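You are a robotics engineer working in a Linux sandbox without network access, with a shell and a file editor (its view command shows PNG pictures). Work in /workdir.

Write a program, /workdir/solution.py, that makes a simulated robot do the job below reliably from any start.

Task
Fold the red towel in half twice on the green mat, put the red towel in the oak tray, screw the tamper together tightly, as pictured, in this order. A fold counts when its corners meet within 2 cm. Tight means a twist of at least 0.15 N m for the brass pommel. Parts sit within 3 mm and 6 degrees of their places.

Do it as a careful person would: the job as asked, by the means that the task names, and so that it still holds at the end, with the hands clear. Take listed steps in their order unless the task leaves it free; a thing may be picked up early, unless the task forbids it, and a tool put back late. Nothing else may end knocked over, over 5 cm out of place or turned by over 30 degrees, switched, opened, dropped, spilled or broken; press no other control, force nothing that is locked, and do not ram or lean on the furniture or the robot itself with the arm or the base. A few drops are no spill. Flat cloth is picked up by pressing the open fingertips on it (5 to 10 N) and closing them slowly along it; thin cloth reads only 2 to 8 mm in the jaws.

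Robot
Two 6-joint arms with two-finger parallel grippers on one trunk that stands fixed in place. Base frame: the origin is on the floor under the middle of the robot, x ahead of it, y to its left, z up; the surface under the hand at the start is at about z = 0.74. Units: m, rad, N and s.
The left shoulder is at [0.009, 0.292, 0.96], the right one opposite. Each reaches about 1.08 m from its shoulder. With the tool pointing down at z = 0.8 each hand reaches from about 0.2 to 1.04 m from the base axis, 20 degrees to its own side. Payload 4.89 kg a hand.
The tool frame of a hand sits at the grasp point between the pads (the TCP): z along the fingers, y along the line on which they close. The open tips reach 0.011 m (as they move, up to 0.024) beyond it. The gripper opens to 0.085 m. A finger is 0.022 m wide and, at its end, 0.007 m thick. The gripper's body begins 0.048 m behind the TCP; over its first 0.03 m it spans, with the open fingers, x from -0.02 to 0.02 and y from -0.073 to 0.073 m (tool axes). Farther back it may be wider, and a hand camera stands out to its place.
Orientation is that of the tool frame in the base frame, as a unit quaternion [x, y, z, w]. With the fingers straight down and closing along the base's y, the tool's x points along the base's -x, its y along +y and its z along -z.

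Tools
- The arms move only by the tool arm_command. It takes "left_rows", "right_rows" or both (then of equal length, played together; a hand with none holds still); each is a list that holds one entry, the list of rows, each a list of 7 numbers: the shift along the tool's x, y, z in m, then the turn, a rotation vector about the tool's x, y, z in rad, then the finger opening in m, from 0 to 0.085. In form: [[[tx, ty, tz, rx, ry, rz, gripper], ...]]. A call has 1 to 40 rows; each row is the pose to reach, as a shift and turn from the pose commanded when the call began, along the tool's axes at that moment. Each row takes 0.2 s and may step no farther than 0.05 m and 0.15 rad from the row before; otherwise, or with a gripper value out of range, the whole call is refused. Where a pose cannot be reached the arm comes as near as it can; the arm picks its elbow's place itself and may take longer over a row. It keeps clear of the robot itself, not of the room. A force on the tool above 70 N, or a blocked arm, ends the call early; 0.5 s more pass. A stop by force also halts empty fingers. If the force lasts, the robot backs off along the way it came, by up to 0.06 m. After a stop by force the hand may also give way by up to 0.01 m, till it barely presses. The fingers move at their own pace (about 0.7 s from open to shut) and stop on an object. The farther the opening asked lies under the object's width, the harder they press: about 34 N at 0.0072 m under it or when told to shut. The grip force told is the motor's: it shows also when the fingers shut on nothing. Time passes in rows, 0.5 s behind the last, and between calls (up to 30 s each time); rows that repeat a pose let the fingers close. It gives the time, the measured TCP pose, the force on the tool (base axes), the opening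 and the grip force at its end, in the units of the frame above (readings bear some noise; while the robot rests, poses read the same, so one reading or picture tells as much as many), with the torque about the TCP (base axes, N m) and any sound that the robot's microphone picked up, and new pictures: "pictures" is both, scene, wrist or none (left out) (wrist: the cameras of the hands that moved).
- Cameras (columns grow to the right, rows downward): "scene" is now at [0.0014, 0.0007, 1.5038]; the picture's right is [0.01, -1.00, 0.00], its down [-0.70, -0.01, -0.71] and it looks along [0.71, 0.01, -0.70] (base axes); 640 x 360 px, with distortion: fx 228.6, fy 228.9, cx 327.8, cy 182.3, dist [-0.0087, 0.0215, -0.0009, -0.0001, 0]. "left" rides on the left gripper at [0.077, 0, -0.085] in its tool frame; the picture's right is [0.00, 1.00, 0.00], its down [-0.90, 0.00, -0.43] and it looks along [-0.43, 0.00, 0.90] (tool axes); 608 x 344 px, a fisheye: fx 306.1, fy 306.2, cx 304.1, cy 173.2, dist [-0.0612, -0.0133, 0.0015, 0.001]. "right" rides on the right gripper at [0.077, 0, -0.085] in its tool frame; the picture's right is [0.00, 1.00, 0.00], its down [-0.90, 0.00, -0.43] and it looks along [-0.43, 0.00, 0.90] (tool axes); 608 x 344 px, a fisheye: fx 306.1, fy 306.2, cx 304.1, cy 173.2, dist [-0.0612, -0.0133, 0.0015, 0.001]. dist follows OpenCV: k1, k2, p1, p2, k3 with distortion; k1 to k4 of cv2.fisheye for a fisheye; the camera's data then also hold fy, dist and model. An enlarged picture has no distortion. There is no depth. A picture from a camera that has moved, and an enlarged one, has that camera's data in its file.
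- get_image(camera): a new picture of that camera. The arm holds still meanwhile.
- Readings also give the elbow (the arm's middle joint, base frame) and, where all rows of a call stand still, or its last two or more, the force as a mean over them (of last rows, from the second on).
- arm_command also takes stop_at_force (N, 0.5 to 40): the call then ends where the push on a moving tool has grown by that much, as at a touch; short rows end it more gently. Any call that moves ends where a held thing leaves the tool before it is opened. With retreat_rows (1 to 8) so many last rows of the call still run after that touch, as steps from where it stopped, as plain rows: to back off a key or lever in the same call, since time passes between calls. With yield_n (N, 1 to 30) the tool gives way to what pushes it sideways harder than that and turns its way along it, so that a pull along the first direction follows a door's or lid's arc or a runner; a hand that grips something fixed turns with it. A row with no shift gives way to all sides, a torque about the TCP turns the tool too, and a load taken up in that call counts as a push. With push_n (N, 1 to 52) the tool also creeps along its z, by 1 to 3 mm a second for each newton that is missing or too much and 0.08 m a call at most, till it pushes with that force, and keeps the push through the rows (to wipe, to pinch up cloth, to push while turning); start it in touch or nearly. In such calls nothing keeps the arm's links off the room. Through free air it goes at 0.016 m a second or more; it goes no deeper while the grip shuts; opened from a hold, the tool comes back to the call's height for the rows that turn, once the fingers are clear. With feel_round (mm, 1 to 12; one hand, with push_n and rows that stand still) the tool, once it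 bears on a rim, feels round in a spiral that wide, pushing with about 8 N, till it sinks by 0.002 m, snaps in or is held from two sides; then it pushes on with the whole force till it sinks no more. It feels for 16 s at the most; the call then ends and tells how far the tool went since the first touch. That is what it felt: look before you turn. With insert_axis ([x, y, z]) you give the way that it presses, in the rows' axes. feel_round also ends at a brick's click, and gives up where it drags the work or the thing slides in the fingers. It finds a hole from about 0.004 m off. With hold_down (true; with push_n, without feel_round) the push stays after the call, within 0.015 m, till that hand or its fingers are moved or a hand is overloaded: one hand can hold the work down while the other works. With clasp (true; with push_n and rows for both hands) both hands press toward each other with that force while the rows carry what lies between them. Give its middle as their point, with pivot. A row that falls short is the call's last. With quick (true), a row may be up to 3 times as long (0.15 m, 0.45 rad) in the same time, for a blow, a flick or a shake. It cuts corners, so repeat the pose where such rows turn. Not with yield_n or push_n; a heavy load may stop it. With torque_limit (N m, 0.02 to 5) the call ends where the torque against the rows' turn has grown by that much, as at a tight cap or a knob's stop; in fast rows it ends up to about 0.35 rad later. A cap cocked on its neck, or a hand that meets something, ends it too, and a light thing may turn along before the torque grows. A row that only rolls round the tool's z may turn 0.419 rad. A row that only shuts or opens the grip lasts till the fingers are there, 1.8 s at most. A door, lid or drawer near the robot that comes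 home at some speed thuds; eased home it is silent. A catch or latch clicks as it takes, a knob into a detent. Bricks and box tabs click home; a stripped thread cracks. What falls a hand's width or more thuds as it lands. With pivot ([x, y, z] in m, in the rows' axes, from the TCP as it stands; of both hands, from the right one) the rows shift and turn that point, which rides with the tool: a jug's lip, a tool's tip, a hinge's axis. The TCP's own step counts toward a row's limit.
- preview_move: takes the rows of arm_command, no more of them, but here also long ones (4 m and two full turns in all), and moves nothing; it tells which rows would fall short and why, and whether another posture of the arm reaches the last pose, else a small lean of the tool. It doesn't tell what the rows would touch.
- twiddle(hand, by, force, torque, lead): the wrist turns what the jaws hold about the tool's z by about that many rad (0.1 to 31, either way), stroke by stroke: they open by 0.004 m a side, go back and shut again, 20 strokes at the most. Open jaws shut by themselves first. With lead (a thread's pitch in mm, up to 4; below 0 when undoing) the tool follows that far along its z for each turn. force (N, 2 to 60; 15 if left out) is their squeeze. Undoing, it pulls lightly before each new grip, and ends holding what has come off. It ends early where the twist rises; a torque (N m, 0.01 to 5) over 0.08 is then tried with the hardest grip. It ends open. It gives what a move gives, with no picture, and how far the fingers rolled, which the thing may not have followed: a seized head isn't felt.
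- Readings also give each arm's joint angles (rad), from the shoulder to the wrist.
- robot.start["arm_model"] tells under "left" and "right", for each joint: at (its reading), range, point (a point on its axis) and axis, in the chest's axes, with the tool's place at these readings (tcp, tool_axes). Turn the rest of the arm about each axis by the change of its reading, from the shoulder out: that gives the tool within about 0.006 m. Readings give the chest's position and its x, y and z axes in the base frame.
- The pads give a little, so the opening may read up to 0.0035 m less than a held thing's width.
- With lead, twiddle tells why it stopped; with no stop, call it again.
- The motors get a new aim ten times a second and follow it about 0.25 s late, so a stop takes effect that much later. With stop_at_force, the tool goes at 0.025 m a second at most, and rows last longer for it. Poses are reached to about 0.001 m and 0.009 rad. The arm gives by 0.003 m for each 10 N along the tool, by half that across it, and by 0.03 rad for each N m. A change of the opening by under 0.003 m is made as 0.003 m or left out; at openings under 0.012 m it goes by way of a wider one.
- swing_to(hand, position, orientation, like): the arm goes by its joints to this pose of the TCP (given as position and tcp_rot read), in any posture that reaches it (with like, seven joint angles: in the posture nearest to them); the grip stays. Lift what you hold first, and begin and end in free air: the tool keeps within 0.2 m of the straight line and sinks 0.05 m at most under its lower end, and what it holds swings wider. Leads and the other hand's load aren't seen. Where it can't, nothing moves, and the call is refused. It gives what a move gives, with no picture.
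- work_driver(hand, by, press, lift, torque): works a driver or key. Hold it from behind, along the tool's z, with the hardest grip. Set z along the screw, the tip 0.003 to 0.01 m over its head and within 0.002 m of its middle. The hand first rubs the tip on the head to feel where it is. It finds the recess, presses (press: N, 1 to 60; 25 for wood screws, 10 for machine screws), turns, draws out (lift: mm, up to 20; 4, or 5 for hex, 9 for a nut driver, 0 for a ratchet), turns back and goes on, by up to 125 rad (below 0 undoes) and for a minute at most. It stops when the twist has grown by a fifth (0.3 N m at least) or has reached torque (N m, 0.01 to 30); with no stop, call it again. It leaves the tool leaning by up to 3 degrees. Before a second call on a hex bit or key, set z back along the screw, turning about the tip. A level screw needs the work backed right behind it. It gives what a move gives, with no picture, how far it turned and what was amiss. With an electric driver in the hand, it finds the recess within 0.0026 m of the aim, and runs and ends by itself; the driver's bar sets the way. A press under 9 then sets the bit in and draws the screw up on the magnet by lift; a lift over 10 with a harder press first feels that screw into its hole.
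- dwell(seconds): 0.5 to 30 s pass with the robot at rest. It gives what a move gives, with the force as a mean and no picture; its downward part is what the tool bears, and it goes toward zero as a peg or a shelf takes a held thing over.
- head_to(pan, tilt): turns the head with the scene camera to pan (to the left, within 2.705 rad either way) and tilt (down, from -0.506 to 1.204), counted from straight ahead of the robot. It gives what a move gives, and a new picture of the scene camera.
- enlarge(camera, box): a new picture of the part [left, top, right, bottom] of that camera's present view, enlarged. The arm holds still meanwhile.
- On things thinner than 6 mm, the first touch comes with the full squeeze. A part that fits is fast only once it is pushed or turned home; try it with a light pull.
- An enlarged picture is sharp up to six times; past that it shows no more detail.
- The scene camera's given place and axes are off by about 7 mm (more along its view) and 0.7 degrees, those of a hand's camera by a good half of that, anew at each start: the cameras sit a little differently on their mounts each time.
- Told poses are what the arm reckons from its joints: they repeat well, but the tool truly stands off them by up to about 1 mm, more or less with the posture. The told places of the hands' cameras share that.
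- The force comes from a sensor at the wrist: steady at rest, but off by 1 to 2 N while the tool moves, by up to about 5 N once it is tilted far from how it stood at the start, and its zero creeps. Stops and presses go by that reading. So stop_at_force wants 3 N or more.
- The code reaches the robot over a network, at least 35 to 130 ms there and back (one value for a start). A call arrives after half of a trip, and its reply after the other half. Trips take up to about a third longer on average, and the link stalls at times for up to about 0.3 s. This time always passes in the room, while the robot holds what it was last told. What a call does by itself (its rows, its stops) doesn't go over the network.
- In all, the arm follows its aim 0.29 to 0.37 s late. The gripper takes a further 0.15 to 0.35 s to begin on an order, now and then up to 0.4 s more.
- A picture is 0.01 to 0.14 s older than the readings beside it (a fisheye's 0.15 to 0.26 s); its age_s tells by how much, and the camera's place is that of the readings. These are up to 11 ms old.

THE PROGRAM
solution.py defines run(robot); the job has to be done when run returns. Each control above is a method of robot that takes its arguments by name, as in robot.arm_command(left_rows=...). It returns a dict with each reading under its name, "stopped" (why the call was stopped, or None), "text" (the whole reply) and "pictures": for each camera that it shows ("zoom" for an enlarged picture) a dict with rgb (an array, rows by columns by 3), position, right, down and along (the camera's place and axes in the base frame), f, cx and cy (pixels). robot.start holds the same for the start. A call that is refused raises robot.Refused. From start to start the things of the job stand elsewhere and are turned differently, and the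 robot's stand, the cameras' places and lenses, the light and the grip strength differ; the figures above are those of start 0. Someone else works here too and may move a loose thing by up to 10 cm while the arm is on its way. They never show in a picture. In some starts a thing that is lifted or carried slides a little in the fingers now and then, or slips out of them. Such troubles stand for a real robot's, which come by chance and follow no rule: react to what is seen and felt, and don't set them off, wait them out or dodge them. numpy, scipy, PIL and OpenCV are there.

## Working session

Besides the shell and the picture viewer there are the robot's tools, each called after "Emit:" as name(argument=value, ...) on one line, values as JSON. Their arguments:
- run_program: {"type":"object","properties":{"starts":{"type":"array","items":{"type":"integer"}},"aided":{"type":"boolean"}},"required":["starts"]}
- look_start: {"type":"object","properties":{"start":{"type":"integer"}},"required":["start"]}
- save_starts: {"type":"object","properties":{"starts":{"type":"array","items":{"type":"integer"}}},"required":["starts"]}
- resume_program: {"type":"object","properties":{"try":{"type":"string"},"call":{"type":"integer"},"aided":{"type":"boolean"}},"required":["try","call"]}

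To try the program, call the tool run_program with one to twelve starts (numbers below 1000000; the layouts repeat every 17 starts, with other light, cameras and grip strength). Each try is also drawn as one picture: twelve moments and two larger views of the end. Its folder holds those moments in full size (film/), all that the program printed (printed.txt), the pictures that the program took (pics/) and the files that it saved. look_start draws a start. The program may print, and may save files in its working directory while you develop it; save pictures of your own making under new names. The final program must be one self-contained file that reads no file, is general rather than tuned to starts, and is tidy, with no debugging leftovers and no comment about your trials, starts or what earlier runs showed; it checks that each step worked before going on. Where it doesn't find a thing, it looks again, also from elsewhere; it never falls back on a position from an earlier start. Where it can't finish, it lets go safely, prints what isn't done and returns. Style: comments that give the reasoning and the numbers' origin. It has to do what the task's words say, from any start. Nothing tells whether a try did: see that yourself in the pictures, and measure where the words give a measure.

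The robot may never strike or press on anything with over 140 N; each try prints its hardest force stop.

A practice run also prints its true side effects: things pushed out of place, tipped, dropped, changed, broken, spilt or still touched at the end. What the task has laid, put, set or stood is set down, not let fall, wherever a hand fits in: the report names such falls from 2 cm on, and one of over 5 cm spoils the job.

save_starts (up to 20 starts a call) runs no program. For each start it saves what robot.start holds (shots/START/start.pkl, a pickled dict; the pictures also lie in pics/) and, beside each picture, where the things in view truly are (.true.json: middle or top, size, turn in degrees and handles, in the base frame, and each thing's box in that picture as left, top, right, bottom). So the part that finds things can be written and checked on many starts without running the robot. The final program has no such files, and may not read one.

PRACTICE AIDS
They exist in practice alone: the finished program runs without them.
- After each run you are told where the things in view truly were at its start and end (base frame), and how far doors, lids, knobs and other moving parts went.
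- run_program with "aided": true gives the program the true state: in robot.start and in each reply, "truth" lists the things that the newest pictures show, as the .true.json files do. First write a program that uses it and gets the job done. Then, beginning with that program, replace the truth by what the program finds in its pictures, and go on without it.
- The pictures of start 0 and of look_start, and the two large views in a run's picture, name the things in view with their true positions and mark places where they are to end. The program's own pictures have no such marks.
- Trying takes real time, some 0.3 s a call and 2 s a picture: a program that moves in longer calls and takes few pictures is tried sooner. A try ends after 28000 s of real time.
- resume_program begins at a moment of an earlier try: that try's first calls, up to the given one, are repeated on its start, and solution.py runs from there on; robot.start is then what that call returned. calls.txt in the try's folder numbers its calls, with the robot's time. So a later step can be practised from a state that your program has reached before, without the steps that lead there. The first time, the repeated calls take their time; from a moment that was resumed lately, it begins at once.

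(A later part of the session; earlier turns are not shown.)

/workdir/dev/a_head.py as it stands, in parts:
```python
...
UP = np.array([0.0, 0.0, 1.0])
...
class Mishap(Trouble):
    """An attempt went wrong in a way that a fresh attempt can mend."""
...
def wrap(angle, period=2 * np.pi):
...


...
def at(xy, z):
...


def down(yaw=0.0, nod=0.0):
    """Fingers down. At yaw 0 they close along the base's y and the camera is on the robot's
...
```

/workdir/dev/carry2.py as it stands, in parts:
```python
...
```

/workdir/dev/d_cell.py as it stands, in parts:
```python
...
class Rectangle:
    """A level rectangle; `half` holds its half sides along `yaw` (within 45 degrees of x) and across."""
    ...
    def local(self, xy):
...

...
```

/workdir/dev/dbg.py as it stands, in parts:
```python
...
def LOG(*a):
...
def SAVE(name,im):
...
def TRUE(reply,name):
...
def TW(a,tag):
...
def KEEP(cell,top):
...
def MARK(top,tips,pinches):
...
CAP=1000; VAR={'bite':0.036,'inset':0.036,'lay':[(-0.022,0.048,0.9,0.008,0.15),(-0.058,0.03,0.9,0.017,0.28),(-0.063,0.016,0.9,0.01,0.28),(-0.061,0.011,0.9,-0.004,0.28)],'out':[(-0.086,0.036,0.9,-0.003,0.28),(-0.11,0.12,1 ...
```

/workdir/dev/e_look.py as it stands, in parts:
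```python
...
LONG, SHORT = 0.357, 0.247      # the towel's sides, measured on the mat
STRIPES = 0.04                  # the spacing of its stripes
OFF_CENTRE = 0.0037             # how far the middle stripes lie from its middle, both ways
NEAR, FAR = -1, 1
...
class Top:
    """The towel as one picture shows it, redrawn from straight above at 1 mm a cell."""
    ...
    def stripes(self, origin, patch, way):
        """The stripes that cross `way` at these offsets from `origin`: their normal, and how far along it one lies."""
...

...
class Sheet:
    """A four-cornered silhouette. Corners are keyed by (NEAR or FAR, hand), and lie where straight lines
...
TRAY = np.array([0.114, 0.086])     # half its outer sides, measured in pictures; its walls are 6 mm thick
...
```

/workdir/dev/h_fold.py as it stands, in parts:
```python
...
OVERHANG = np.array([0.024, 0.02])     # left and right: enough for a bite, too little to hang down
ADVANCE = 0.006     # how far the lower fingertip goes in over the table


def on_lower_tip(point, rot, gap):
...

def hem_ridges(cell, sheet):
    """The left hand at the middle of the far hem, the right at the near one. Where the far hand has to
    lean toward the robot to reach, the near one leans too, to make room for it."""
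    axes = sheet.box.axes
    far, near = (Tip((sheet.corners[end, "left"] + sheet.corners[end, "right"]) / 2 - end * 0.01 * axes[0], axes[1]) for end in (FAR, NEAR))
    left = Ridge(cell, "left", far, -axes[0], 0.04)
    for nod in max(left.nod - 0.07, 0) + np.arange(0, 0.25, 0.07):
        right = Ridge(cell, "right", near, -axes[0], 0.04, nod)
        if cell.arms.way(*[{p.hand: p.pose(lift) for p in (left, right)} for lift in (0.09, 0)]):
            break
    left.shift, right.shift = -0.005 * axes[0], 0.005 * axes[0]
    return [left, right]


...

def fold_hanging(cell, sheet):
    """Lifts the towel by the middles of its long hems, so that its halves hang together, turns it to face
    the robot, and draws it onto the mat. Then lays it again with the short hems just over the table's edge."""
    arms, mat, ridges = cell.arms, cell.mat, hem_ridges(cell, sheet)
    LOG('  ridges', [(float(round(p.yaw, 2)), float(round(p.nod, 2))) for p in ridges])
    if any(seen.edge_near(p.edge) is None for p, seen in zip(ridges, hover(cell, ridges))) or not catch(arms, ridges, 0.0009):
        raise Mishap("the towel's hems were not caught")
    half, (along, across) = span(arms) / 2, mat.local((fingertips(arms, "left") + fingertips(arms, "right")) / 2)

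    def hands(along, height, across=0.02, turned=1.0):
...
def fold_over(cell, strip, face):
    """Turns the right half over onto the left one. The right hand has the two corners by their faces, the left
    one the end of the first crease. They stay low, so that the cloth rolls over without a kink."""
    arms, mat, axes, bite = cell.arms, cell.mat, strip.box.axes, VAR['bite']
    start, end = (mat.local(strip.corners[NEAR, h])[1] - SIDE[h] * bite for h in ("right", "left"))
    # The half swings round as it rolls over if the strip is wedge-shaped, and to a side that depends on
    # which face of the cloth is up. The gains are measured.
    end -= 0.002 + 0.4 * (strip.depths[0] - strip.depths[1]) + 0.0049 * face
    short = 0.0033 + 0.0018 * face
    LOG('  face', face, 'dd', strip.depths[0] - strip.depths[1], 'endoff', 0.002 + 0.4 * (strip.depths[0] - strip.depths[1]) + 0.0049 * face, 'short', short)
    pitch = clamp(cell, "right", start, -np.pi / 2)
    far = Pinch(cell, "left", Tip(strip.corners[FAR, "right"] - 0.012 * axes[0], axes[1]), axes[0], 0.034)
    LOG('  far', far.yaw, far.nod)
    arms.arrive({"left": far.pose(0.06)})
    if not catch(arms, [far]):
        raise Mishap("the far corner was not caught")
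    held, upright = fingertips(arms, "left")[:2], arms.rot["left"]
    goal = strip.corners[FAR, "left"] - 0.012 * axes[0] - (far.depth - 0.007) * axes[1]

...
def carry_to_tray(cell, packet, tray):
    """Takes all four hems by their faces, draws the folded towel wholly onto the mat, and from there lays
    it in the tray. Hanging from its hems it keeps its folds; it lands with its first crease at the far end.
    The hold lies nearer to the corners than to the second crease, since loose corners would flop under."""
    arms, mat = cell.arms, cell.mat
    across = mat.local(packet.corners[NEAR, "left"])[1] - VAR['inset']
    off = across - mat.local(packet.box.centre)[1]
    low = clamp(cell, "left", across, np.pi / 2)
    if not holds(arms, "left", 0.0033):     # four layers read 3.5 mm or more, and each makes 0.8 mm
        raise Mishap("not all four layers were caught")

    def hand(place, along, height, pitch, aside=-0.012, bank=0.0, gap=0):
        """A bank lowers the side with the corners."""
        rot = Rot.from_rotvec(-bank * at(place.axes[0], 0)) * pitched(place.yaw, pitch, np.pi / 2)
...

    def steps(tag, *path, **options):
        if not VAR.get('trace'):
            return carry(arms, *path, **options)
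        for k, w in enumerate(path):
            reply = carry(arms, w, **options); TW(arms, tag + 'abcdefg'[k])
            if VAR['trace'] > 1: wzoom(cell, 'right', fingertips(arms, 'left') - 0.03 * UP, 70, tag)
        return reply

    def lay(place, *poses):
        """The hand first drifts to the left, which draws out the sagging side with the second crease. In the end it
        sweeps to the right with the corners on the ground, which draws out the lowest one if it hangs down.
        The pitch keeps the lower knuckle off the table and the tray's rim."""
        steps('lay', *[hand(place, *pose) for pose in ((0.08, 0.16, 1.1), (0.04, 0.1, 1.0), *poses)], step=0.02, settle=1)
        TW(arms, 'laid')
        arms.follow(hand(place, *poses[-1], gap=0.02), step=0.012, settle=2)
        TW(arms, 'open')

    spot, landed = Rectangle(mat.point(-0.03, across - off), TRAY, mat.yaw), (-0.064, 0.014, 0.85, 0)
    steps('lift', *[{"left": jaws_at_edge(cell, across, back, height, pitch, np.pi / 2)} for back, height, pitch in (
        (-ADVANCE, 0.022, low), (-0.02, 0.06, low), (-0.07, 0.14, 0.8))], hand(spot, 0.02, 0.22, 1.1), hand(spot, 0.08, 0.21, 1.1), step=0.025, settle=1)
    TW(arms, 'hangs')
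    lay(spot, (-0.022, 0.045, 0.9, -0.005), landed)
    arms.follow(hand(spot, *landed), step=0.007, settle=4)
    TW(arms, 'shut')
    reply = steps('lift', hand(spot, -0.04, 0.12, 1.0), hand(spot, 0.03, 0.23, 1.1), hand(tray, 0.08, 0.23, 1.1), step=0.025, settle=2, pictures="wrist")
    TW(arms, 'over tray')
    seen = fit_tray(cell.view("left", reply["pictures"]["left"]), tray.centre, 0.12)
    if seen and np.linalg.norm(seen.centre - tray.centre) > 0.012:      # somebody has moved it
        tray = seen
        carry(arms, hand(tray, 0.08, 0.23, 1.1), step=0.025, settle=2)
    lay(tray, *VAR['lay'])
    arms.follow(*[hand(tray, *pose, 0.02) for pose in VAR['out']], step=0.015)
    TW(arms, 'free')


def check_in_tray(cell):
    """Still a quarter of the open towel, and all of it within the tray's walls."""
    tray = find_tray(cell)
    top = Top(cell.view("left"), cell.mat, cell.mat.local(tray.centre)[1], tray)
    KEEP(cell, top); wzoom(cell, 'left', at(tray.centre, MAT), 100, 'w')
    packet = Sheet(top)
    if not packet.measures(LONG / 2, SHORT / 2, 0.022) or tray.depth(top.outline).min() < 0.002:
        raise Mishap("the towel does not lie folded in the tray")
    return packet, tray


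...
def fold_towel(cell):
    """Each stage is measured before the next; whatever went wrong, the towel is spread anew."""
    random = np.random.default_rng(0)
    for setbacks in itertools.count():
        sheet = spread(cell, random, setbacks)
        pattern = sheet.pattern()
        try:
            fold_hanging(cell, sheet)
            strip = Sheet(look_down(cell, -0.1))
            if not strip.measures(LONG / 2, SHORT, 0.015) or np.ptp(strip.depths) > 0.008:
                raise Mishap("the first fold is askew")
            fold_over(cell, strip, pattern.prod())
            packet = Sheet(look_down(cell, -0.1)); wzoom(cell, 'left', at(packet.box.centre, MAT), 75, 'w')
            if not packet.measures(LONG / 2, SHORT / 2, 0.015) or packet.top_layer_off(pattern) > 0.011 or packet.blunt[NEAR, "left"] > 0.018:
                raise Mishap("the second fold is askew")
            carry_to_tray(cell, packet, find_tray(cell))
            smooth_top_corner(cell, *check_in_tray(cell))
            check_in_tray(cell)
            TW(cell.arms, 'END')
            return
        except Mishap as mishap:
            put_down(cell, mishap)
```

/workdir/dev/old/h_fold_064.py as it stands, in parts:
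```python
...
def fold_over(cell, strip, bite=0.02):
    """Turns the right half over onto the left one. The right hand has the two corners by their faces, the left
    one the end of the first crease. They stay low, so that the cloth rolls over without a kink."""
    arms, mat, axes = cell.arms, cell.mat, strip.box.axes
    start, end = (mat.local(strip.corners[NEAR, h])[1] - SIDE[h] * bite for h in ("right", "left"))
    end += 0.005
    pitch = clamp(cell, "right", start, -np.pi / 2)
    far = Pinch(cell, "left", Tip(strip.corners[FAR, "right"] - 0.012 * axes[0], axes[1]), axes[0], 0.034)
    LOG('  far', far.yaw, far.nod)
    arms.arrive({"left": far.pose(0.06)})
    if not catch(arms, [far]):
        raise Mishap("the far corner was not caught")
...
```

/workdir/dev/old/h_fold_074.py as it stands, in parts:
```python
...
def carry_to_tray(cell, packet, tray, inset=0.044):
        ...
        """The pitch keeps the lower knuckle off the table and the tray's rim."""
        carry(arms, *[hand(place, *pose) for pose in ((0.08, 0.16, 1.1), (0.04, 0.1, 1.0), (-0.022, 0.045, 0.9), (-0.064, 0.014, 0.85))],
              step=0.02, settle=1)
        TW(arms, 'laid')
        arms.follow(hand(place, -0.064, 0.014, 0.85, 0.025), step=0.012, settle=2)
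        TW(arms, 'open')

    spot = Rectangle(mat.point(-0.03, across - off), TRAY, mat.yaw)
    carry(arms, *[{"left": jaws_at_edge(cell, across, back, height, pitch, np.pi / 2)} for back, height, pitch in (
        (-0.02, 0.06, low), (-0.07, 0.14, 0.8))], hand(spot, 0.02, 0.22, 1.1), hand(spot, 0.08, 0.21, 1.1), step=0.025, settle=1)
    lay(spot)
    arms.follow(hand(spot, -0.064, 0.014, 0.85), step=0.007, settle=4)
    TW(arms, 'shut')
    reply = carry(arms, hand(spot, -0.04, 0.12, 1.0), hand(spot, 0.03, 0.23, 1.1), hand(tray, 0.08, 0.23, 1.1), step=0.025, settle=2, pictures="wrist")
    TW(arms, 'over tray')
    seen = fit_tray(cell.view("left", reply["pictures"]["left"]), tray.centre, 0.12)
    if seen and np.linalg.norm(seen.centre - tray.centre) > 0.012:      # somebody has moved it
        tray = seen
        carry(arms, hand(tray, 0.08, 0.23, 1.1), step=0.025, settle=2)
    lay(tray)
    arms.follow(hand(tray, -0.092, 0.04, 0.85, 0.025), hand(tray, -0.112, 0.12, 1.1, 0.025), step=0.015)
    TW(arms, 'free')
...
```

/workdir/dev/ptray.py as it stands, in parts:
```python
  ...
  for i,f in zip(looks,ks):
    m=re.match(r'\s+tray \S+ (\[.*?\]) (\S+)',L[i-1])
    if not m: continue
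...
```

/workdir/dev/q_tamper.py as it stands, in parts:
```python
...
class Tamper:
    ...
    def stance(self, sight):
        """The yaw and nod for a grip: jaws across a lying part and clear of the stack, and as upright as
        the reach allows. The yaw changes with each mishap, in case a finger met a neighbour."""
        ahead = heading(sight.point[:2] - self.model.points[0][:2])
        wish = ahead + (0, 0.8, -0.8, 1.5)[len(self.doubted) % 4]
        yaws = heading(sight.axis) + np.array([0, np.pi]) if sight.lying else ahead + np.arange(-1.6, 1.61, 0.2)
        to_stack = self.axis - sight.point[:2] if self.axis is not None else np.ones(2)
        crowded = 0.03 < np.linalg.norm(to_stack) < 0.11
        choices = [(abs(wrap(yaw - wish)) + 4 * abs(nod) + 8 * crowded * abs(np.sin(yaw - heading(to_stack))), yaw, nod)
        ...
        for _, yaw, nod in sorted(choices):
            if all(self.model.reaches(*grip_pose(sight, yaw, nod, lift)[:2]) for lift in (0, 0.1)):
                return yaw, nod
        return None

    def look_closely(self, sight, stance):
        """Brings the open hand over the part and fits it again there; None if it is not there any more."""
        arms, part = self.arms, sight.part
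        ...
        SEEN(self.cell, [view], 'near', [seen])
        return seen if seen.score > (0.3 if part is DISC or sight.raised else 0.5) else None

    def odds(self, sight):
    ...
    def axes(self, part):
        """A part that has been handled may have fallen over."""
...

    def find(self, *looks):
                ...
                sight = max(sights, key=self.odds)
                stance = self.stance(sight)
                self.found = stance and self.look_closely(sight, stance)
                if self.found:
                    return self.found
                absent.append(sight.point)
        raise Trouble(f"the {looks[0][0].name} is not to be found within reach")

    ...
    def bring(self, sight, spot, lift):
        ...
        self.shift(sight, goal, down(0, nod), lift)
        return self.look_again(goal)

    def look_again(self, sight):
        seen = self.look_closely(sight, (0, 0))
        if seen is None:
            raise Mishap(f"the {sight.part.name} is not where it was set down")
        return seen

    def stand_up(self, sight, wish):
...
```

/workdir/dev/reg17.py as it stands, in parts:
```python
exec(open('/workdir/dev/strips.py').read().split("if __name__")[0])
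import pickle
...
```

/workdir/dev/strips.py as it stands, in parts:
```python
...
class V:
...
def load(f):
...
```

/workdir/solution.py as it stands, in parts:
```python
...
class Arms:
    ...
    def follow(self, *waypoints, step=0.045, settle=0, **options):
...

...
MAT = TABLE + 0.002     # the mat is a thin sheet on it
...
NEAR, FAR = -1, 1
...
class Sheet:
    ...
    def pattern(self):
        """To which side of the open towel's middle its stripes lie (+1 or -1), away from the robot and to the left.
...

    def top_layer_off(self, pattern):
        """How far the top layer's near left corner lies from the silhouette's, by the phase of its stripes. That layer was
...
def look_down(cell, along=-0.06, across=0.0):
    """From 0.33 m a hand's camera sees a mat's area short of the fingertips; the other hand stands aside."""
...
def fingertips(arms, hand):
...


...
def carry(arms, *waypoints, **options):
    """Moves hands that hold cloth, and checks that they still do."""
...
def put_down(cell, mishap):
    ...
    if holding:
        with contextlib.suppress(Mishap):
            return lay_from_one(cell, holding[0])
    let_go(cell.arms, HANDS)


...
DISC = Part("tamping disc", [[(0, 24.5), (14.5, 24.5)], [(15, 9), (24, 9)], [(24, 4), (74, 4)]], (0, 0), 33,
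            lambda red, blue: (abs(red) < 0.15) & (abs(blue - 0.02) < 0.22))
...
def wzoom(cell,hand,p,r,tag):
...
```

```bash
cd /workdir; cat dev/strips.py | head -30
```

```text
import sys,glob,re,ast,numpy as np,cv2,os
sys.path.insert(0,'/workdir'); os.chdir('/tmp')
src=''.join(open(f'/workdir/dev/{f}').read() for f in ('a_head.py','dbg.py','b_motion.py','c_cam.py','d_cell.py','e_look.py'))
exec(src); LOG=lambda *a:None
class V:
    def __init__(s,rgb): s.rgb=rgb
    def sample(s,p): return s.rgb
def load(f):
    t=eval(open(f[:-3]+'txt').read()); mat=Rectangle(*t['mat']); rgb=cv2.imread(f)[...,::-1].copy()
    return Top(V(rgb),mat),np.array(t['C'])
def folds(pat):
    for d in sorted(glob.glob('/workdir/runs/'+pat)):
        ks=sorted(glob.glob(d+'/k*.png')); L=open(d+'/log.txt').read().split('\n'); looks=[i for i,l in enumerate(L) if re.match(r'\[\d+s\] look',l)]
        if len(ks)!=len(looks): continue
        for i,l in enumerate(L):
            if re.match(r'\[\d+s\] over \[',l):
                n=sum(j<i for j in looks)
                if n<len(ks): yield d[14:].replace('start',''),ks[n-1],ks[n],L,i
if __name__=='__main__':
  R=[]
  for name,k1,k2,L,i in folds('06[3-9]_*'):
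    top,C=load(k1); s=Sheet(top); row=[]
    for h,ids in (('left',np.argsort(-C[:,1])[:2]),('right',np.argsort(-C[:,1])[2:])):
        true=C[ids,:2].mean(0); c=s.corners[NEAR,h]; o=top.outline
        near=o[np.linalg.norm(o-c,axis=1).argmin()]
        loc=(o-c)@s.box.axes.T*[1,-SIDE[h]]   # inward positive
        side=loc[(loc[:,0]>0.012)&(loc[:,0]<0.03)&(loc[:,1]<0.04),1].mean(); hem=loc[(loc[:,1]>0.012)&(loc[:,1]<0.03)&(loc[:,0]<0.04),0].mean()
        row+=[*(true-c),*(near-c),hem,-SIDE[h]*side]
    R.append(np.array(row)*1000); print(name.ljust(8),np.round(R[-1]).astype(int))
  R=np.array(R); np.save('/tmp/R.npy',R); print(R.mean(0).round(1)); print(R.std(0).round(1))
```

```bash
cd /workdir; cat > dev/reg19.py <<'E'
exec(open('/workdir/dev/strips.py').read().split("if __name__")[0])
def md(C): return max(np.linalg.norm((a-b)[:2]) for a,b in itertools.combinations(C,2))
R=[]
for d in sorted(sum([glob.glob('/workdir/runs/'+p+'_*') for p in '069 074 080 081 086 087'.split()],[])):
    try: L=open(d+'/log.txt').read().split('\n')
    except: continue
    ks=sorted(glob.glob(d+'/k*.png')); looks=[i for i,l in enumerate(L) if re.match(r'\[\d+s\] look',l)]
    if len(ks)!=len(looks): continue
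    for n,i in enumerate(looks):
        if 'ridges' in ' '.join(L[i:i+5]):
            t0,C0=load(ks[n]); s0=Sheet(t0); ids=[int(np.linalg.norm(C0[:,:2]-q,axis=1).argmin()) for q in s0.corners.values()]
            pt=np.array({0:(1,-1),1:(1,1),2:(-1,1),3:(-1,-1)}[ids[0]])
        m=re.match(r'\s+tray \S+ (\[.*?\]) (\S+) ',L[i-1])
        if m and 'ironed' in L[i-2]:
            t=eval(open(ks[n][:-3]+'txt').read()); mat=Rectangle(*t['mat']); tray=Rectangle(eval(m[1]),TRAY,np.radians(float(m[2])))
            top=Top(V(cv2.imread(ks[n])[...,::-1].copy()),mat,mat.local(tray.centre)[1],tray); p=Sheet(top); C=np.array(t['C'])[ids]
            inward=np.array([[1],[-1]])*p.box.axes
            patch=np.stack(np.meshgrid(*[np.arange(0.02,0.1,0.001)]*2),-1).reshape(-1,2)@inward
            normals,found=zip(*(top.stripes(p.corners[NEAR,'left'],patch,w) for w in inward))
            due=np.array([LONG,SHORT])/2+OFF_CENTRE*pt[::-1]+0.004
            off=np.linalg.solve(normals,wrap(found-due,STRIPES))*1000
            R.append((md(C)*1000,d[14:].replace('start',''),off.round().astype(int).tolist(),round(np.linalg.norm(off)),round(p.blunt[NEAR,'left']*1000),(p.depths*1000).astype(int).tolist(),(p.widths*1000).astype(int).tolist(),(((C[:,:2]-p.corners[NEAR,'left'])@p.box.axes.T)*1000).astype(int)[[1,0,2,3]].tolist(),L[i+2][-8:] if i+2<len(L) else '',ks[n]))
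for r in sorted(R): print('%2.0f'%r[0],r[1].ljust(8),*[str(x).replace(' ','') for x in r[2:-2]])
import pickle; pickle.dump(sorted(R),open('/tmp/R19.pkl','wb'))
E
python3 dev/reg19.py
```

```text
 6 074_167  [7,-7] 10 0 [185,184] [123,127] [[10,-10],[8,-8],[6,-8],[8,-5]]
 6 087_223  [-4,-3] 5 1 [173,179] [116,124] [[0,4],[-2,3],[0,1],[0,-1]]
 7 087_216  [-3,3] 4 0 [182,176] [118,123] [[1,-1],[3,2],[-2,-1],[2,1]]
 7 081_195  [7,1] 7 2 [177,193] [122,123] [[11,-1],[6,-6],[10,-3],[11,-2]]
 7 087_212  [-1,3] 3 3 [168,178] [124,125] [[2,-1],[1,0],[-3,-5],[-1,0]]
 8 069_158  [2,-2] 3 1 [187,194] [131,130] [[6,-5],[7,-1],[6,-7],[5,-10]]
 9 087_209  [1,4] 5 1 [179,180] [120,125] [[9,1],[4,0],[9,6],[9,1]]
 9 080_184  [7,-1] 7 2 [180,186] [130,127] [[12,-5],[6,-5],[3,-6],[5,-9]]
 9 074_171  [6,0] 6 0 [182,188] [122,123] [[10,-8],[7,-3],[9,-1],[11,0]]
 9 080_175  [2,-10] 10 3 [182,188] [127,121] [[6,-14],[8,-12],[7,-5],[7,-5]]
 9 074_166  [1,-4] 4 2 [170,193] [123,130] [[6,-7],[0,-8],[-2,-5],[4,-1]]
 9 080_177  [8,8] 11 4 [185,181] [119,122] [[12,3],[11,4],[5,-2],[3,0]]
10 086_202  [8,0] 8 3 [188,189] [107,130] [[12,-6],[11,-4],[19,0],[16,0]]
10 069_153  [3,2] 4 0 [181,190] [128,124] [[5,-2],[-1,-2],[0,1],[-1,-8]]
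10 074_165  [-1,-1] 2 2 [176,186] [127,125] [[6,-4],[3,-3],[0,-9],[-1,-10]]
10 081_190  [-3,4] 5 1 [171,178] [120,127] [[5,-1],[-4,0],[-3,-2],[0,1]]
11 087_221  [0,1] 1 2 [179,192] [108,107] [[4,-2],[0,2],[-4,-7],[0,-5]]
11 086_204  [16,3] 16 12 [188,179] [125,121] [[25,-2],[14,-5],[15,-4],[19,-8]]
12 081_192  [6,-13] 14 4 [180,179] [129,120] [[8,-15],[9,-12],[12,-9],[19,-11]]
12 069_154  [3,-9] 10 1 [181,178] [128,128] [[5,-12],[1,-5],[-1,-3],[5,0]]
12 074_161  [5,3] 6 1 [179,180] [127,124] [[10,0],[8,1],[4,-4],[4,-9]]
12 086_199  [2,-12] 12 0 [183,188] [136,124] [[5,-14],[9,-5],[9,-7],[10,-3]]
12 080_179  [13,-7] 14 21 [195,170] [129,123] [[20,-12],[19,-7],[20,-3],[23,0]]
14 086_198  [9,3] 9 5 [179,176] [118,118] [[18,-4],[4,-1],[12,3],[12,3]]
15 081_186  [12,2] 12 7 [178,182] [125,127] [[17,0],[5,-8],[6,-9],[9,-7]]
15 087_213  [6,-9] 11 4 [186,181] [131,124] [[9,-15],[9,-6],[12,-3],[18,-4]]
16 086_203  [5,4] 7 1 [176,185] [124,124] [[12,1],[4,-7],[3,-1],[0,-8]]
16 074_169  [2,-9] 10 4 [185,170] [127,125] [[6,-12],[7,0],[0,-4],[5,3]]
18 069_159  [-9,-14] 17 15 [178,169] [138,131] [[5,-23],[7,-28],[6,-20],[19,-14]]
19 080_180  [10,4] 10 1 [176,191] [127,128] [[15,-1],[4,-8],[3,-13],[0,-12]]
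20 080_173  [6,3] 7 8 [170,176] [122,121] [[13,-4],[7,-8],[14,-1],[-5,-5]]
21 086_201  [-1,5] 5 1 [170,178] [120,132] [[16,-11],[5,1],[-2,-2],[0,-3]]
21 087_214  [4,5] 6 1 [174,194] [121,131] [[14,1],[0,-12],[1,-6],[8,-8]]
22 074_160  [0,-1] 1 5 [173,185] [129,118] [[7,-4],[1,-3],[-6,-20],[2,-15]]
25 069_151  [3,0] 3 3 [185,182] [132,128] [[10,-4],[11,0],[-1,-22],[2,-18]]
25 086_200  [-2,-18] 18 4 [182,195] [128,127] [[0,-21],[5,-2],[0,-3],[10,1]]
26 087_207  [9,2] 10 1 [179,187] [124,128] [[15,0],[10,-2],[9,1],[26,-18]]
27 080_176  [-4,-8] 9 3 [164,185] [132,127] [[0,-15],[-3,-12],[3,-2],[2,-29]]
27 081_187  [-5,-2] 6 2 [176,174] [125,130] [[-1,-7],[1,-2],[0,-2],[-3,-29]]
28 087_211  [19,4] 19 13 [189,175] [129,125] [[21,-1],[13,-8],[3,-15],[1,-20]]
28 069_138  [-11,7] 13 6 [176,152] [122,137] [[22,-5],[9,3],[19,-9],[37,4]]
33 081_193  [5,10] 11 13 [182,173] [148,124] [[8,-32],[2,-34],[22,-8],[11,-18]]
39 074_164  [8,7] 11 3 [168,168] [124,124] [[13,3],[-2,-8],[5,2],[0,-33]]
66 074_172  [-9,-2] 10 4 [173,180] [121,127] [[-3,-3],[-5,-12],[3,4],[60,-12]]
69 069_148  [4,0] 4 7 [179,177] [131,132] [[13,-8],[8,-5],[6,-6],[37,-68]]
84 074_163  [4,19] 20 28 [134,93] [204,130] [[-12,-19],[33,-62],[46,-68],[44,-81]]
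```

```bash
cd /workdir; python3 dev/carry2.py runs/08[0-7]_* | cut -c1-200; for r in 087_start207 080_start176 081_start187; do echo $r; grep -E "^\[" runs/$r/log.txt | tail -14 | cut -c1-120; done
```

```text
080 173 1 cl  5, -1,-16|ha -6,  1,-15|la -2,  1,-16|op -8, -7,-23|sh  1, -4,-19|ov -3, -4,-18|la  0, -3,-18|op -7, -7,-23|fr-16,  2,-18|ir-17,  0,-17 md 20
080 175 2 cl  1,  6, -9|ha -8,  9, -9|la-15,  2,-19|op-14,  1,-19|sh-10,  2,-16|ov -5,  7, -8|la -3,  6,-10|op -7,  5,-11|fr  0,  6, -9|ir  0,  5, -8 md 9
080 176 2 cl  3,  8, -7|ha -1,  8, -7|la -8, -5,-17|op -8,  0,-19|sh -7, -4,-19|ov  1,  9, -9|la -7, -7,-19|op -6, -5,-21|fr  2, -1,-22|ir  2,-19, -4 md 27
080 177 2 cl -8, -4,-10|ha-15, -5, -2|la-15,-17, -9|op-17,-16,-10|sh-14,-15, -9|ov-15, -4, -3|la-13, -4, -7|op-13, -5, -6|fr -8,  0,-10|ir -6, -1, -7 md 9
080 179 2 cl -2,  2,-15|ha-11,  2,-11|la -4,  5, -9|op -9,  6,-15|sh -3,  4,-11|ov-10,  1,-12|la -4,  3,-12|op-10,  4,-16|fr  1,  8,-12|ir  2,  7,-10 md 12
080 180 1 cl -3, -6, -1|ha -4, -6,  0|la -4, -6, -1|op -5, -6, -2|sh -3, -5,  0|ov -4, -5,  0|la -4, -6, -1|op -6, -6, -1|fr -6, -4, -6|ir -7, -4, -5 md 18
080 182 2 cl-10,  0, -7|ha-12,  0,  1|la-14, -5, -3|op-18, -7, -8|sh-12, -9, -4|ov-12,  0,  1|la-12,  0, -2|op-13,  4, -2|fr-11,  6, -7 md 29
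080 184 1 cl  0, -6, -8|ha -7, -7, -7|la -2, -6, -6|op -7, -6,-12|sh -2, -5, -7|ov -7, -6, -8|la -4, -5, -8|op -9, -6,-14|fr -5, -2, -9|ir -3, -3, -7 md 9
081 186 1 cl  3,-14,-19|ha-10,-18,-16|la -6,-15,-18|op -5,-16,-21|sh -6,-16,-19|ov-13,-17,-16|la -8,-15,-18|op -7,-16,-20|fr -1, -2, -9|ir  0, -1, -9 md 14
081 187 2 cl  0,  0, -6|ha -4,  0, -5|la -8,-15,-12|op-11,-14,-17|sh -8,-14,-14|ov -4,  0, -6|la -8,-17,-14|op -8,-20,-16|fr -5,-14,-17|ir -3,-25, -6 md 27
081 190 1 cl  3,  5, -8|ha -3,  4, -8|la -2,  5,-11|op  0,  4,-12|sh  0,  5,-12|ov -3,  5,-10|la -1,  5,-12|op  0,  4,-10|fr  1,  3, -3|ir  1,  3, -3 md 10
081 191 2 cl -5, -2,-10|ha-13, -5, -5|la-10,-23, -9|op-14,-24, -9|sh-13,-25, -8|ov-18, -8, -7|la-10, -3, -7|op-11, -3, -9|fr -2,  0, -8 md 7
081 192 2 cl  2,  3,-14|ha -7,  4,-12|la -9,  0,-18|op-12, -2,-21|sh -7,  0,-18|ov -6,  5,-12|la -6,  1,-17|op-11,  1,-21|fr  7,  7,-17|ir  9,  1,-12 md 11
081 193 1 cl  2,  3, -4|ha -1,  3, -4|la  0,  2, -4|op -9,  1,-13|sh  0,  6, -6|ov -1,  6, -5|la  1,  6, -5|op-10,  1,-14|fr  0,  6, -9|ir  0,  7, -8 md 32
081 195 1 cl  0, -3,-18|ha-10, -3,-14|la -2, -1,-14|op -2,  0,-17|sh -3, -2,-16|ov-10, -4,-16|la -7, -6,-19|op -7, -4,-19|fr  1,  1, -6|ir  2,  1, -6 md 7
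083 187 2 cl  0,  1, -2|ha -1,  1, -1|la  0,  1, -2|op -2,  1, -2|sh  0,  1, -2|ov -1,  1, -1|la  0,  2, -1|op -2,  1, -3|fr -3,  1, -4 md 6
084 187 2 cl  6,  1, -7|ha  0,  1, -8|la  7, -2,-11|op 14, -4,-14|sh 12, -2,-14|ov  1,  0,-18|la  9, -3,-12|op 10, -2,-10|fr  4, -3, -7 md 7
085 187 2 cl  7,  2, -6|ha  0,  2, -9|la  3,  1, -8|op  4,  2,-11|sh  5,  3,-10|ov  2,  3,-10|la  0, -2,-12|op -1, -2,-15|fr  3,  0,-10 md 6
086 185 1 cl  6,-10, -3|ha  1, -9, -6|la  2,-10, -5|op -3, -9, -9|sh  2,-10, -5|ov  2,-10, -6|la  3,-10, -1|op  2, -9, -6|fr -6,-19, -6 md 32
086 198 2 cl -3,  7,-16|ha-10,  7,-11|la -9,  6,-14|op-14,  4,-18|sh -7,  6,-14|ov-10,  8,-11|la -8,  7,-16|op -8,  2,-17|fr -3,  7,-15|ir  1,  4,-12 md 13
086 199 2 cl  4,  2,-12|ha -4,  2,-12|la -2,  1,-13|op -5,  6,-15|sh -2,  2,-14|ov -4,  2,-11|la -4, -2,-13|op -7,  0,-18|fr  0,  6,-12|ir  2,  5, -9 md 12
086 200 1 cl  9,  5,-18|ha -5,  5,-19|la  2,  2,-23|op  1,  5,-26|sh  4,  4,-25|ov -4,  7,-20|la -3, -4,-23|op -5, -1,-29|fr  6, 11,-10|ir  7, 11, -9 md 25
086 201 2 cl  0,  1, -4|ha -2,  0, -2|la -1,  0, -4|op -2,  1, -7|sh  0,  0, -5|ov  0,  0, -4|la -3,  0, -7|op -4, -1,-10|fr -5,  0, -4|ir -5,  1, -4 md 21
086 202 2 cl -1,  7, -8|ha -9,  5, -9|la -3,  7, -6|op -6,  8,-11|sh -2,  6,-10|ov -8,  4,-11|la-10, -7,-15|op-11, -3,-18|fr  0,  4,-10|ir  2,  4,-10 md 9
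086 203 1 cl -7, -7,-17|ha-16, -6,-10|la-12, -5,-11|op-11, -6, -9|sh-11, -6,-11|ov-15, -4, -8|la-13,-11,-10|op-14, -9,-12|fr -7, -6,-12|ir -7, -5,-12 md 15
086 204 3 cl  6, -4, -6|ha  1, -4,-10|la -1,-10,-13|op -2, -9,-15|sh -1,-11,-14|ov  0, -3, -8|la -2, -4, -8|op  0, -5,-11|fr  0, -4, -6|ir  1, -4, -8 md 11
086 210 2 cl  2,  0,-17|ha -8, -1,-15|la  1,  6,-11|op -3,  6,-18|sh  0,  3,-14|ov -7,  0,-16|la -6, -9,-16|op -9, -5,-24|fr  3,  2,-13 md 11
087 207 1 cl -1, -3,-15|ha-11, -2,-15|la -2,-16,-31|op -3,-20,-29|sh -2,-16,-30|ov-12, -6,-25|la -7,-22,-23|op  1,-24,-22|fr 11,-18,-17|ir 14,-18,-12 md 26
087 209 1 cl  1, -3,-14|ha-14,-10,-16|la -2, -3,-14|op -2, -3,-15|sh -3, -2,-15|ov-14, -9,-16|la-12, -8,-18|op -5, -7,-14|fr  0, -1, -7|ir  1, -1, -6 md 8
087 211 2 cl -3, -2, -1|ha -3, -2,  1|la -3, -2,  0|op-10,  0, -2|sh -5,  0,  2|ov -4,  0,  2|la -4,  1,  1|op -9,  0, -2|fr-13,  0, -9 md 18
087 211 3 cl -5,-13,  0|ha -4,-13,  3|la -5,-13,  2|op -8,-13, -1|sh -4,-13,  3|ov -5,-13,  3|la -5,-12,  6|op -8,-13,  1|fr-10,-10, -6|ir-12,-11, -6 md 27
087 212 0 cl -3,  4, -5|ha -3,  4, -1|la -4,  4, -3|op -4,  4, -3|sh -3,  3, -3|ov -2,  4, -2|la  0,  2, -3|op -4,  3, -5|fr -2,  2, -4|ir -1,  3, -4 md 7
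087 213 2 cl  8,  4,-17|ha -2,  6,-18|la -3,-14,-19|op -6,-10,-25|sh -2,-13,-19|ov -5,  2,-19|la -1, -1,-19|op -1,  2,-22|fr  6,  5,-11|ir  8,  5,-10 md 15
087 214 1 cl  6, -5,-10|ha -2, -5,-11|la -2,-16,-20|op  2,-13,-16|sh -1,-16,-19|ov -4, -6,-12|la  0,-10,-11|op  2, -8,-10|fr  4, -2, -3|ir  3, -2, -2 md 21
087 216 2 cl  0, -1,-12|ha -9, -1,-11|la -2,  0,-11|op -4,  1,-13|sh  0,  2,-10|ov -7, -1,-11|la -8,-12,-12|op -6, -8,-15|fr  1,  2, -8|ir  1,  1, -6 md 6
087 221 2 cl -1,  1, -9|ha -7,  0, -7|la  0,  3, -5|op -3,  2, -8|sh -1,  3, -6|ov -8,  0, -8|la -5, -2, -9|op -3, -1,-11|fr  0,  0, -4|ir  0, -3, -3 md 10
087 223 2 cl  3,  2,-17|ha -7,  3,-15|la -2,  3,-16|op -4,  3,-17|sh  0,  3,-14|ov -3,  3,-14|la -8, -9,-19|op-11, -8,-22|fr  1,  3,-11|ir  2,  3, -9 md 6
087_start207
[329s] look [[550,26,746],[555,16,740],[556,24,756],[551,12,756]] 0.26 [17,18,13,13,12,17] w 85.1 40.3 
[342s] clamped [[557,25,759],[560,18,752],[565,22,771],[562,17,771]] 0.26 [15,20,10,6,15,19] w 4.0 40.3 
[346s] hangs [[784,14,971],[784,7,959],[802,9,976],[799,4,977]] 0.08 [19,25,14,6,19,24] w 4.0 40.3 
[351s] laid [[635,27,772],[643,5,747],[652,21,781],[649,16,781]] 0.24 [20,39,34,6,20,36] w 4.0 40.3 
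[352s] open [[638,27,771],[642,4,747],[649,25,778],[648,20,780]] 0.24 [15,38,33,5,13,37] w 20.0 40.3 
[354s] shut [[636,27,771],[643,5,747],[651,21,780],[649,17,782]] 0.24 [20,38,33,5,18,37] w 4.0 40.3 
[360s] over tray [[793,281,996],[791,269,974],[810,274,1000],[808,270,1002]] 0.08 [20,33,25,5,19,33] w 4.0 40.3 
[365s] laid [[644,291,762],[649,265,747],[664,288,774],[662,284,776]] 0.24 [24,39,30,5,24,37] w 4.3 40.3 
[366s] open [[641,290,762],[651,266,747],[655,292,771],[654,288,774]] 0.25 [18,36,30,5,17,35] w 20.3 40.3 
[368s] free [[636,293,758],[652,272,747],[644,291,767],[641,286,768]] 0.26 [13,29,29,6,12,28] w 20.3 40.3 
[372s] look [[636,293,758],[652,272,747],[644,291,767],[641,286,768]] 0.26 [13,29,29,6,12,28] w 85.1 40.3 
[384s] ironed [[634,293,754],[651,273,747],[640,292,761],[635,289,764]] 0.26 [11,26,27,7,9,28] w 65.2 40.3 
[386s] look [[634,293,754],[651,273,747],[640,292,761],[635,289,764]] 0.26 [11,26,27,7,9,28] w 85.1 40.3 
[386s] END [[634,293,754],[651,273,747],[640,292,761],[635,289,764]] 0.26 [11,26,27,7,9,28] w 85.1 40.3 
080_start176
[547s] look [[646,122,746],[651,122,753],[654,133,746],[659,130,749]] 0.26 [16,13,9,7,14,12] w 85.3 40.5 
[560s] clamped [[649,121,763],[652,121,763],[657,133,754],[660,132,759]] 0.26 [16,16,3,6,17,14] w 4.4 40.5 
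[564s] hangs [[883,108,977],[886,108,975],[885,120,966],[889,119,967]] 0.08 [16,15,4,4,16,14] w 4.4 40.5 
[568s] laid [[733,120,780],[736,120,778],[728,118,759],[741,131,771]] 0.24 [16,21,4,22,22,14] w 4.4 40.5 
[570s] open [[733,118,780],[738,117,781],[729,121,758],[741,129,771]] 0.24 [16,25,5,19,23,16] w 25.5 40.5 
[572s] shut [[731,118,779],[733,118,778],[727,118,757],[738,131,772]] 0.25 [16,22,2,23,22,15] w 4.4 40.5 
[577s] over tray [[929,382,1003],[931,382,1001],[933,396,990],[934,395,994]] 0.09 [17,18,3,4,20,15] w 4.4 40.5 
[582s] laid [[779,401,784],[781,401,783],[775,398,762],[786,413,777]] 0.25 [16,22,2,24,23,14] w 4.4 40.5 
[583s] open [[780,400,786],[784,397,788],[777,397,762],[786,411,777]] 0.25 [15,27,5,22,24,18] w 25.5 40.5 
[586s] free [[767,401,768],[771,398,770],[773,401,747],[775,409,769]] 0.26 [11,23,5,23,22,12] w 25.2 40.5 
[589s] look [[767,401,768],[771,398,770],[773,401,747],[775,409,769]] 0.26 [11,23,5,23,22,12] w 85.3 40.5 
[602s] ironed [[764,406,750],[768,403,753],[770,389,747],[771,416,752]] 0.26 [12,15,6,27,18,13] w 64.9 40.5 
[604s] look [[764,406,750],[768,403,753],[770,389,747],[771,416,752]] 0.26 [12,15,6,27,18,13] w 84.7 40.5 
[604s] END [[764,406,750],[768,403,753],[770,389,747],[771,416,752]] 0.26 [12,15,6,27,18,13] w 84.7 40.5 
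081_start187
[244s] look [[608,90,753],[607,88,754],[607,90,739],[608,89,751]] 0.26 [2,15,2,12,14,3] w 84.8 40.9 
[258s] clamped [[610,91,756],[609,87,762],[609,89,750],[607,90,751]] 0.25 [6,12,7,2,6,12] w 4.3 40.9 
[263s] hangs [[834,78,966],[839,73,971],[830,75,962],[830,76,964]] 0.08 [5,13,9,2,6,12] w 4.3 40.9 
[267s] laid [[687,90,768],[691,86,774],[679,72,756],[683,87,763]] 0.23 [7,26,8,17,23,14] w 4.3 40.9 
[268s] open [[693,89,773],[692,84,777],[681,73,756],[691,89,771]] 0.23 [3,26,6,24,26,8] w 25.1 40.9 
[270s] shut [[689,89,770],[689,84,775],[679,73,756],[684,88,765]] 0.23 [7,24,7,18,23,12] w 4.3 40.9 
[276s] over tray [[848,351,994],[848,346,998],[842,350,988],[842,351,990]] 0.09 [7,12,6,2,9,11] w 4.3 40.9 
[281s] laid [[699,365,775],[700,360,779],[690,346,760],[695,364,770]] 0.24 [6,26,6,21,26,11] w 4.3 40.9 
[283s] open [[701,365,777],[702,360,781],[692,343,761],[699,365,774]] 0.24 [4,28,6,26,29,9] w 25.1 40.9 
[286s] free [[697,379,764],[694,374,767],[690,363,747],[695,380,761]] 0.25 [4,23,7,23,24,9] w 25.1 40.9 
[290s] look [[697,379,764],[694,374,767],[690,363,747],[695,380,761]] 0.25 [4,23,7,23,24,9] w 85.1 40.9 
[302s] ironed [[695,381,753],[692,376,756],[690,354,747],[693,381,750]] 0.26 [4,24,7,27,28,8] w 65.3 40.3 
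[305s] look [[695,381,753],[692,376,756],[690,354,747],[693,381,750]] 0.26 [4,24,7,27,28,8] w 85.1 40.9 
[305s] END [[695,381,753],[692,376,756],[690,354,747],[693,381,750]] 0.26 [4,24,7,27,28,8] w 85.1 40.9 
```

```bash
cd /workdir/dev; mkdir -p old/v87; cp a_head.py dbg.py [b-z]_*.py old/v87/; python3 - <<'E'
import re
def sub(f,*pairs):
    s=open(f).read()
    for a,b in pairs:
        assert s.count(a)==1,(f,a,s.count(a))
        s=s.replace(a,b)
    open(f,'w').write(s)

sub('h_fold.py',
('''def hem_ridges(cell, sheet):
    """The left hand at the middle of the far hem, the right at the near one. Where the far hand has to
    lean toward the robot to reach, the near one leans too, to make room for it."""''',
'''def hem_ridges(cell, sheet, face):
    """The left hand at the middle of the far hem, the right at the near one. Where the far hand has to
    lean toward the robot to reach, the near one leans too, to make room for it."""'''),
('''    left.shift, right.shift = -0.005 * axes[0], 0.005 * axes[0]
    return [left, right]''',
'''    # The ridges rise a little to the right of the jaws' middle, and aslant by the cloth's face and the hand's lean.
    slant = -0.0004 + 0.0008 * face + 0.0033 * left.nod
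    for ridge, end in ((left, FAR), (right, NEAR)):
        ridge.edge, ridge.shift = ridge.edge + (0.0016 - end * slant) * axes[1], -end * 0.005 * axes[0]
    return [left, right]'''),
('def fold_hanging(cell, sheet):','def fold_hanging(cell, sheet, face):'),
('hem_ridges(cell, sheet)\n','hem_ridges(cell, sheet, face)\n'),
("ADVANCE = 0.006     # how far the lower fingertip goes in over the table\n",
 "ADVANCE = 0.006     # how far the lower fingertip goes in over the table\nINSET = 0.036       # of a hold on the hems from their corners: any nearer, and the hanging cloth buckles\n"),
("arms, mat, axes, bite = cell.arms, cell.mat, strip.box.axes, VAR['bite']","arms, mat, axes = cell.arms, cell.mat, strip.box.axes"),
("SIDE[h] * bite for","SIDE[h] * INSET for"),
('''    end -= 0.002 + 0.4 * (strip.depths[0] - strip.depths[1]) + 0.0049 * face
    short = 0.0033 + 0.0018 * face
    LOG('  face', face, 'dd', strip.depths[0] - strip.depths[1], 'endoff', 0.002 + 0.4 * (strip.depths[0] - strip.depths[1]) + 0.0049 * face, 'short', short)
''','''    end -= 0.002 + 0.44 * (strip.depths[0] - strip.depths[1]) + 0.0057 * face
    short = 0.0033 + 0.0012 * face
    LOG('  face', face, 'dd', strip.depths[0] - strip.depths[1], 'endoff', 0.002 + 0.44 * (strip.depths[0] - strip.depths[1]) + 0.0057 * face, 'short', short)
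'''),
("[1] - VAR['inset']","[1] - INSET"),
('''    def steps(tag, *path, **options):
        if not VAR.get('trace'):
            return carry(arms, *path, **options)
        for k, w in enumerate(path):
            reply = carry(arms, w, **options); TW(arms, tag + 'abcdefg'[k])
            if VAR['trace'] > 1: wzoom(cell, 'right', fingertips(arms, 'left') - 0.03 * UP, 70, tag)
        return reply

''',''),
('''        """The hand first drifts to the left, which draws out the sagging side with the second crease. In the end it
        sweeps to the right with the corners on the ground, which draws out the lowest one if it hangs down.
        The pitch keeps the lower knuckle off the table and the tray's rim."""
        steps('lay', *[''','''        """The hand drifts to the left on its way down, which draws out the sagging side with the second crease.
        The pitch keeps the lower knuckle off the table and the tray's rim."""
        carry(arms, *['''),
('''    steps('lift', *[{"left"''','''    carry(arms, *[{"left"'''),
("reply = steps('lift', hand(spot","reply = carry(arms, hand(spot"),
('''    lay(tray, *VAR['lay'])
    arms.follow(*[hand(tray, *pose, 0.02) for pose in VAR['out']], step=0.015)
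''','''    # The last 2 cm go to the right with the corners on the tray's floor, which draws out the lowest one if it hangs down.
    lay(tray, (-0.022, 0.048, 0.9, 0.008, 0.15), (-0.058, 0.03, 0.9, 0.017, 0.28), (-0.063, 0.016, 0.9, 0.01, 0.28),
        (-0.061, 0.011, 0.9, -0.004, 0.28))
    arms.follow(hand(tray, -0.086, 0.036, 0.9, -0.003, 0.28, 0.02), hand(tray, -0.11, 0.12, 1.1, 0, 0.2, 0.02), step=0.015)
'''),
("    KEEP(cell, top); wzoom(cell, 'left', at(tray.centre, MAT), 100, 'w')\n","    KEEP(cell, top)\n"),
("            fold_hanging(cell, sheet)\n","            fold_hanging(cell, sheet, pattern.prod())\n"),
("packet = Sheet(look_down(cell, -0.1)); wzoom(cell, 'left', at(packet.box.centre, MAT), 75, 'w')","packet = Sheet(look_down(cell, -0.1))"),
('''packet.top_layer_off(pattern) > 0.011 or packet.blunt[NEAR, "left"] > 0.018:''','''packet.top_layer_off(pattern) > 0.011 or packet.blunt[NEAR, "left"] > 0.0135:'''),
('''            check_in_tray(cell)
            TW(''','''            if check_in_tray(cell)[0].top_layer_off(pattern) > 0.016:
                raise Mishap("the towel's layers have slid apart")
            TW('''),
)
sub('q_tamper.py',
('''                return yaw, nod
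        return None
''','''                return yaw, nod
        raise Mishap(f"the {sight.part.name} is out of reach")
'''),
('''    def look_closely(self, sight, stance):
        """Brings the open hand over the part and fits it again there; None if it is not there any more."""''',
'''    def look_closely(self, sight, stance=(0, 0)):
        """Brings the open hand over the part and fits it again there, since it may have been moved."""'''),
('''        return seen if seen.score > (0.3 if part is DISC or sight.raised else 0.5) else None
''','''        if seen.score < (0.3 if part is DISC or sight.raised else 0.5):
            raise Mishap(f"the {part.name} is not where it was")
        return seen
'''),
('''                stance = self.stance(sight)
                self.found = stance and self.look_closely(sight, stance)
                if self.found:
                    return self.found
''','''                with contextlib.suppress(Mishap):
                    self.found = self.look_closely(sight, self.stance(sight))
                    return self.found
'''),
('''        return self.look_again(goal)

    def look_again(self, sight):
        seen = self.look_closely(sight, (0, 0))
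        if seen is None:
            raise Mishap(f"the {sight.part.name} is not where it was set down")
        return seen
''','''        return self.look_closely(goal)
'''),
)
s=open('q_tamper.py').read().replace('self.look_again(','self.look_closely('); open('q_tamper.py','w').write(s)
E
cat > strip.py <<'E'
import re,glob,os,subprocess
os.chdir('/workdir/dev')
out=[]
for f in ['a_head.py']+sorted(glob.glob('[b-z]_*.py')):
    lines=[l for l in open(f).read().split('\n') if not re.match(r'\s*(if .*: )?(LOG|TW|SAVE|KEEP|MARK|ST|SEEN|wzoom)\(',l) and '> CAP' not in l]
    out.append('\n'.join(lines).strip('\n'))
s='\n\n\n'.join(out)+'\n'
assert not re.search(r'\b(LOG|TW|SAVE|KEEP|MARK|ST|SEEN|VAR|CAP|TRUE|_TRUTH|wzoom)\b',s)
open('/workdir/solution.py','w').write(s)
print(len(s.split('\n')),'lines; longest',max(map(len,s.split('\n'))), 'over 130:',sum(len(l)>130 for l in s.split('\n')),'over 120:',sum(len(l)>120 for l in s.split('\n')))
E
python3 strip.py; python3 -m pyflakes ../solution.py; awk 'length>125{print FILENAME":"FNR": "length}' ../solution.py | wc -l
```

```text
1826 lines; longest 153 over 130: 15 over 120: 42
25
python3.13: No module named pyflakes
```

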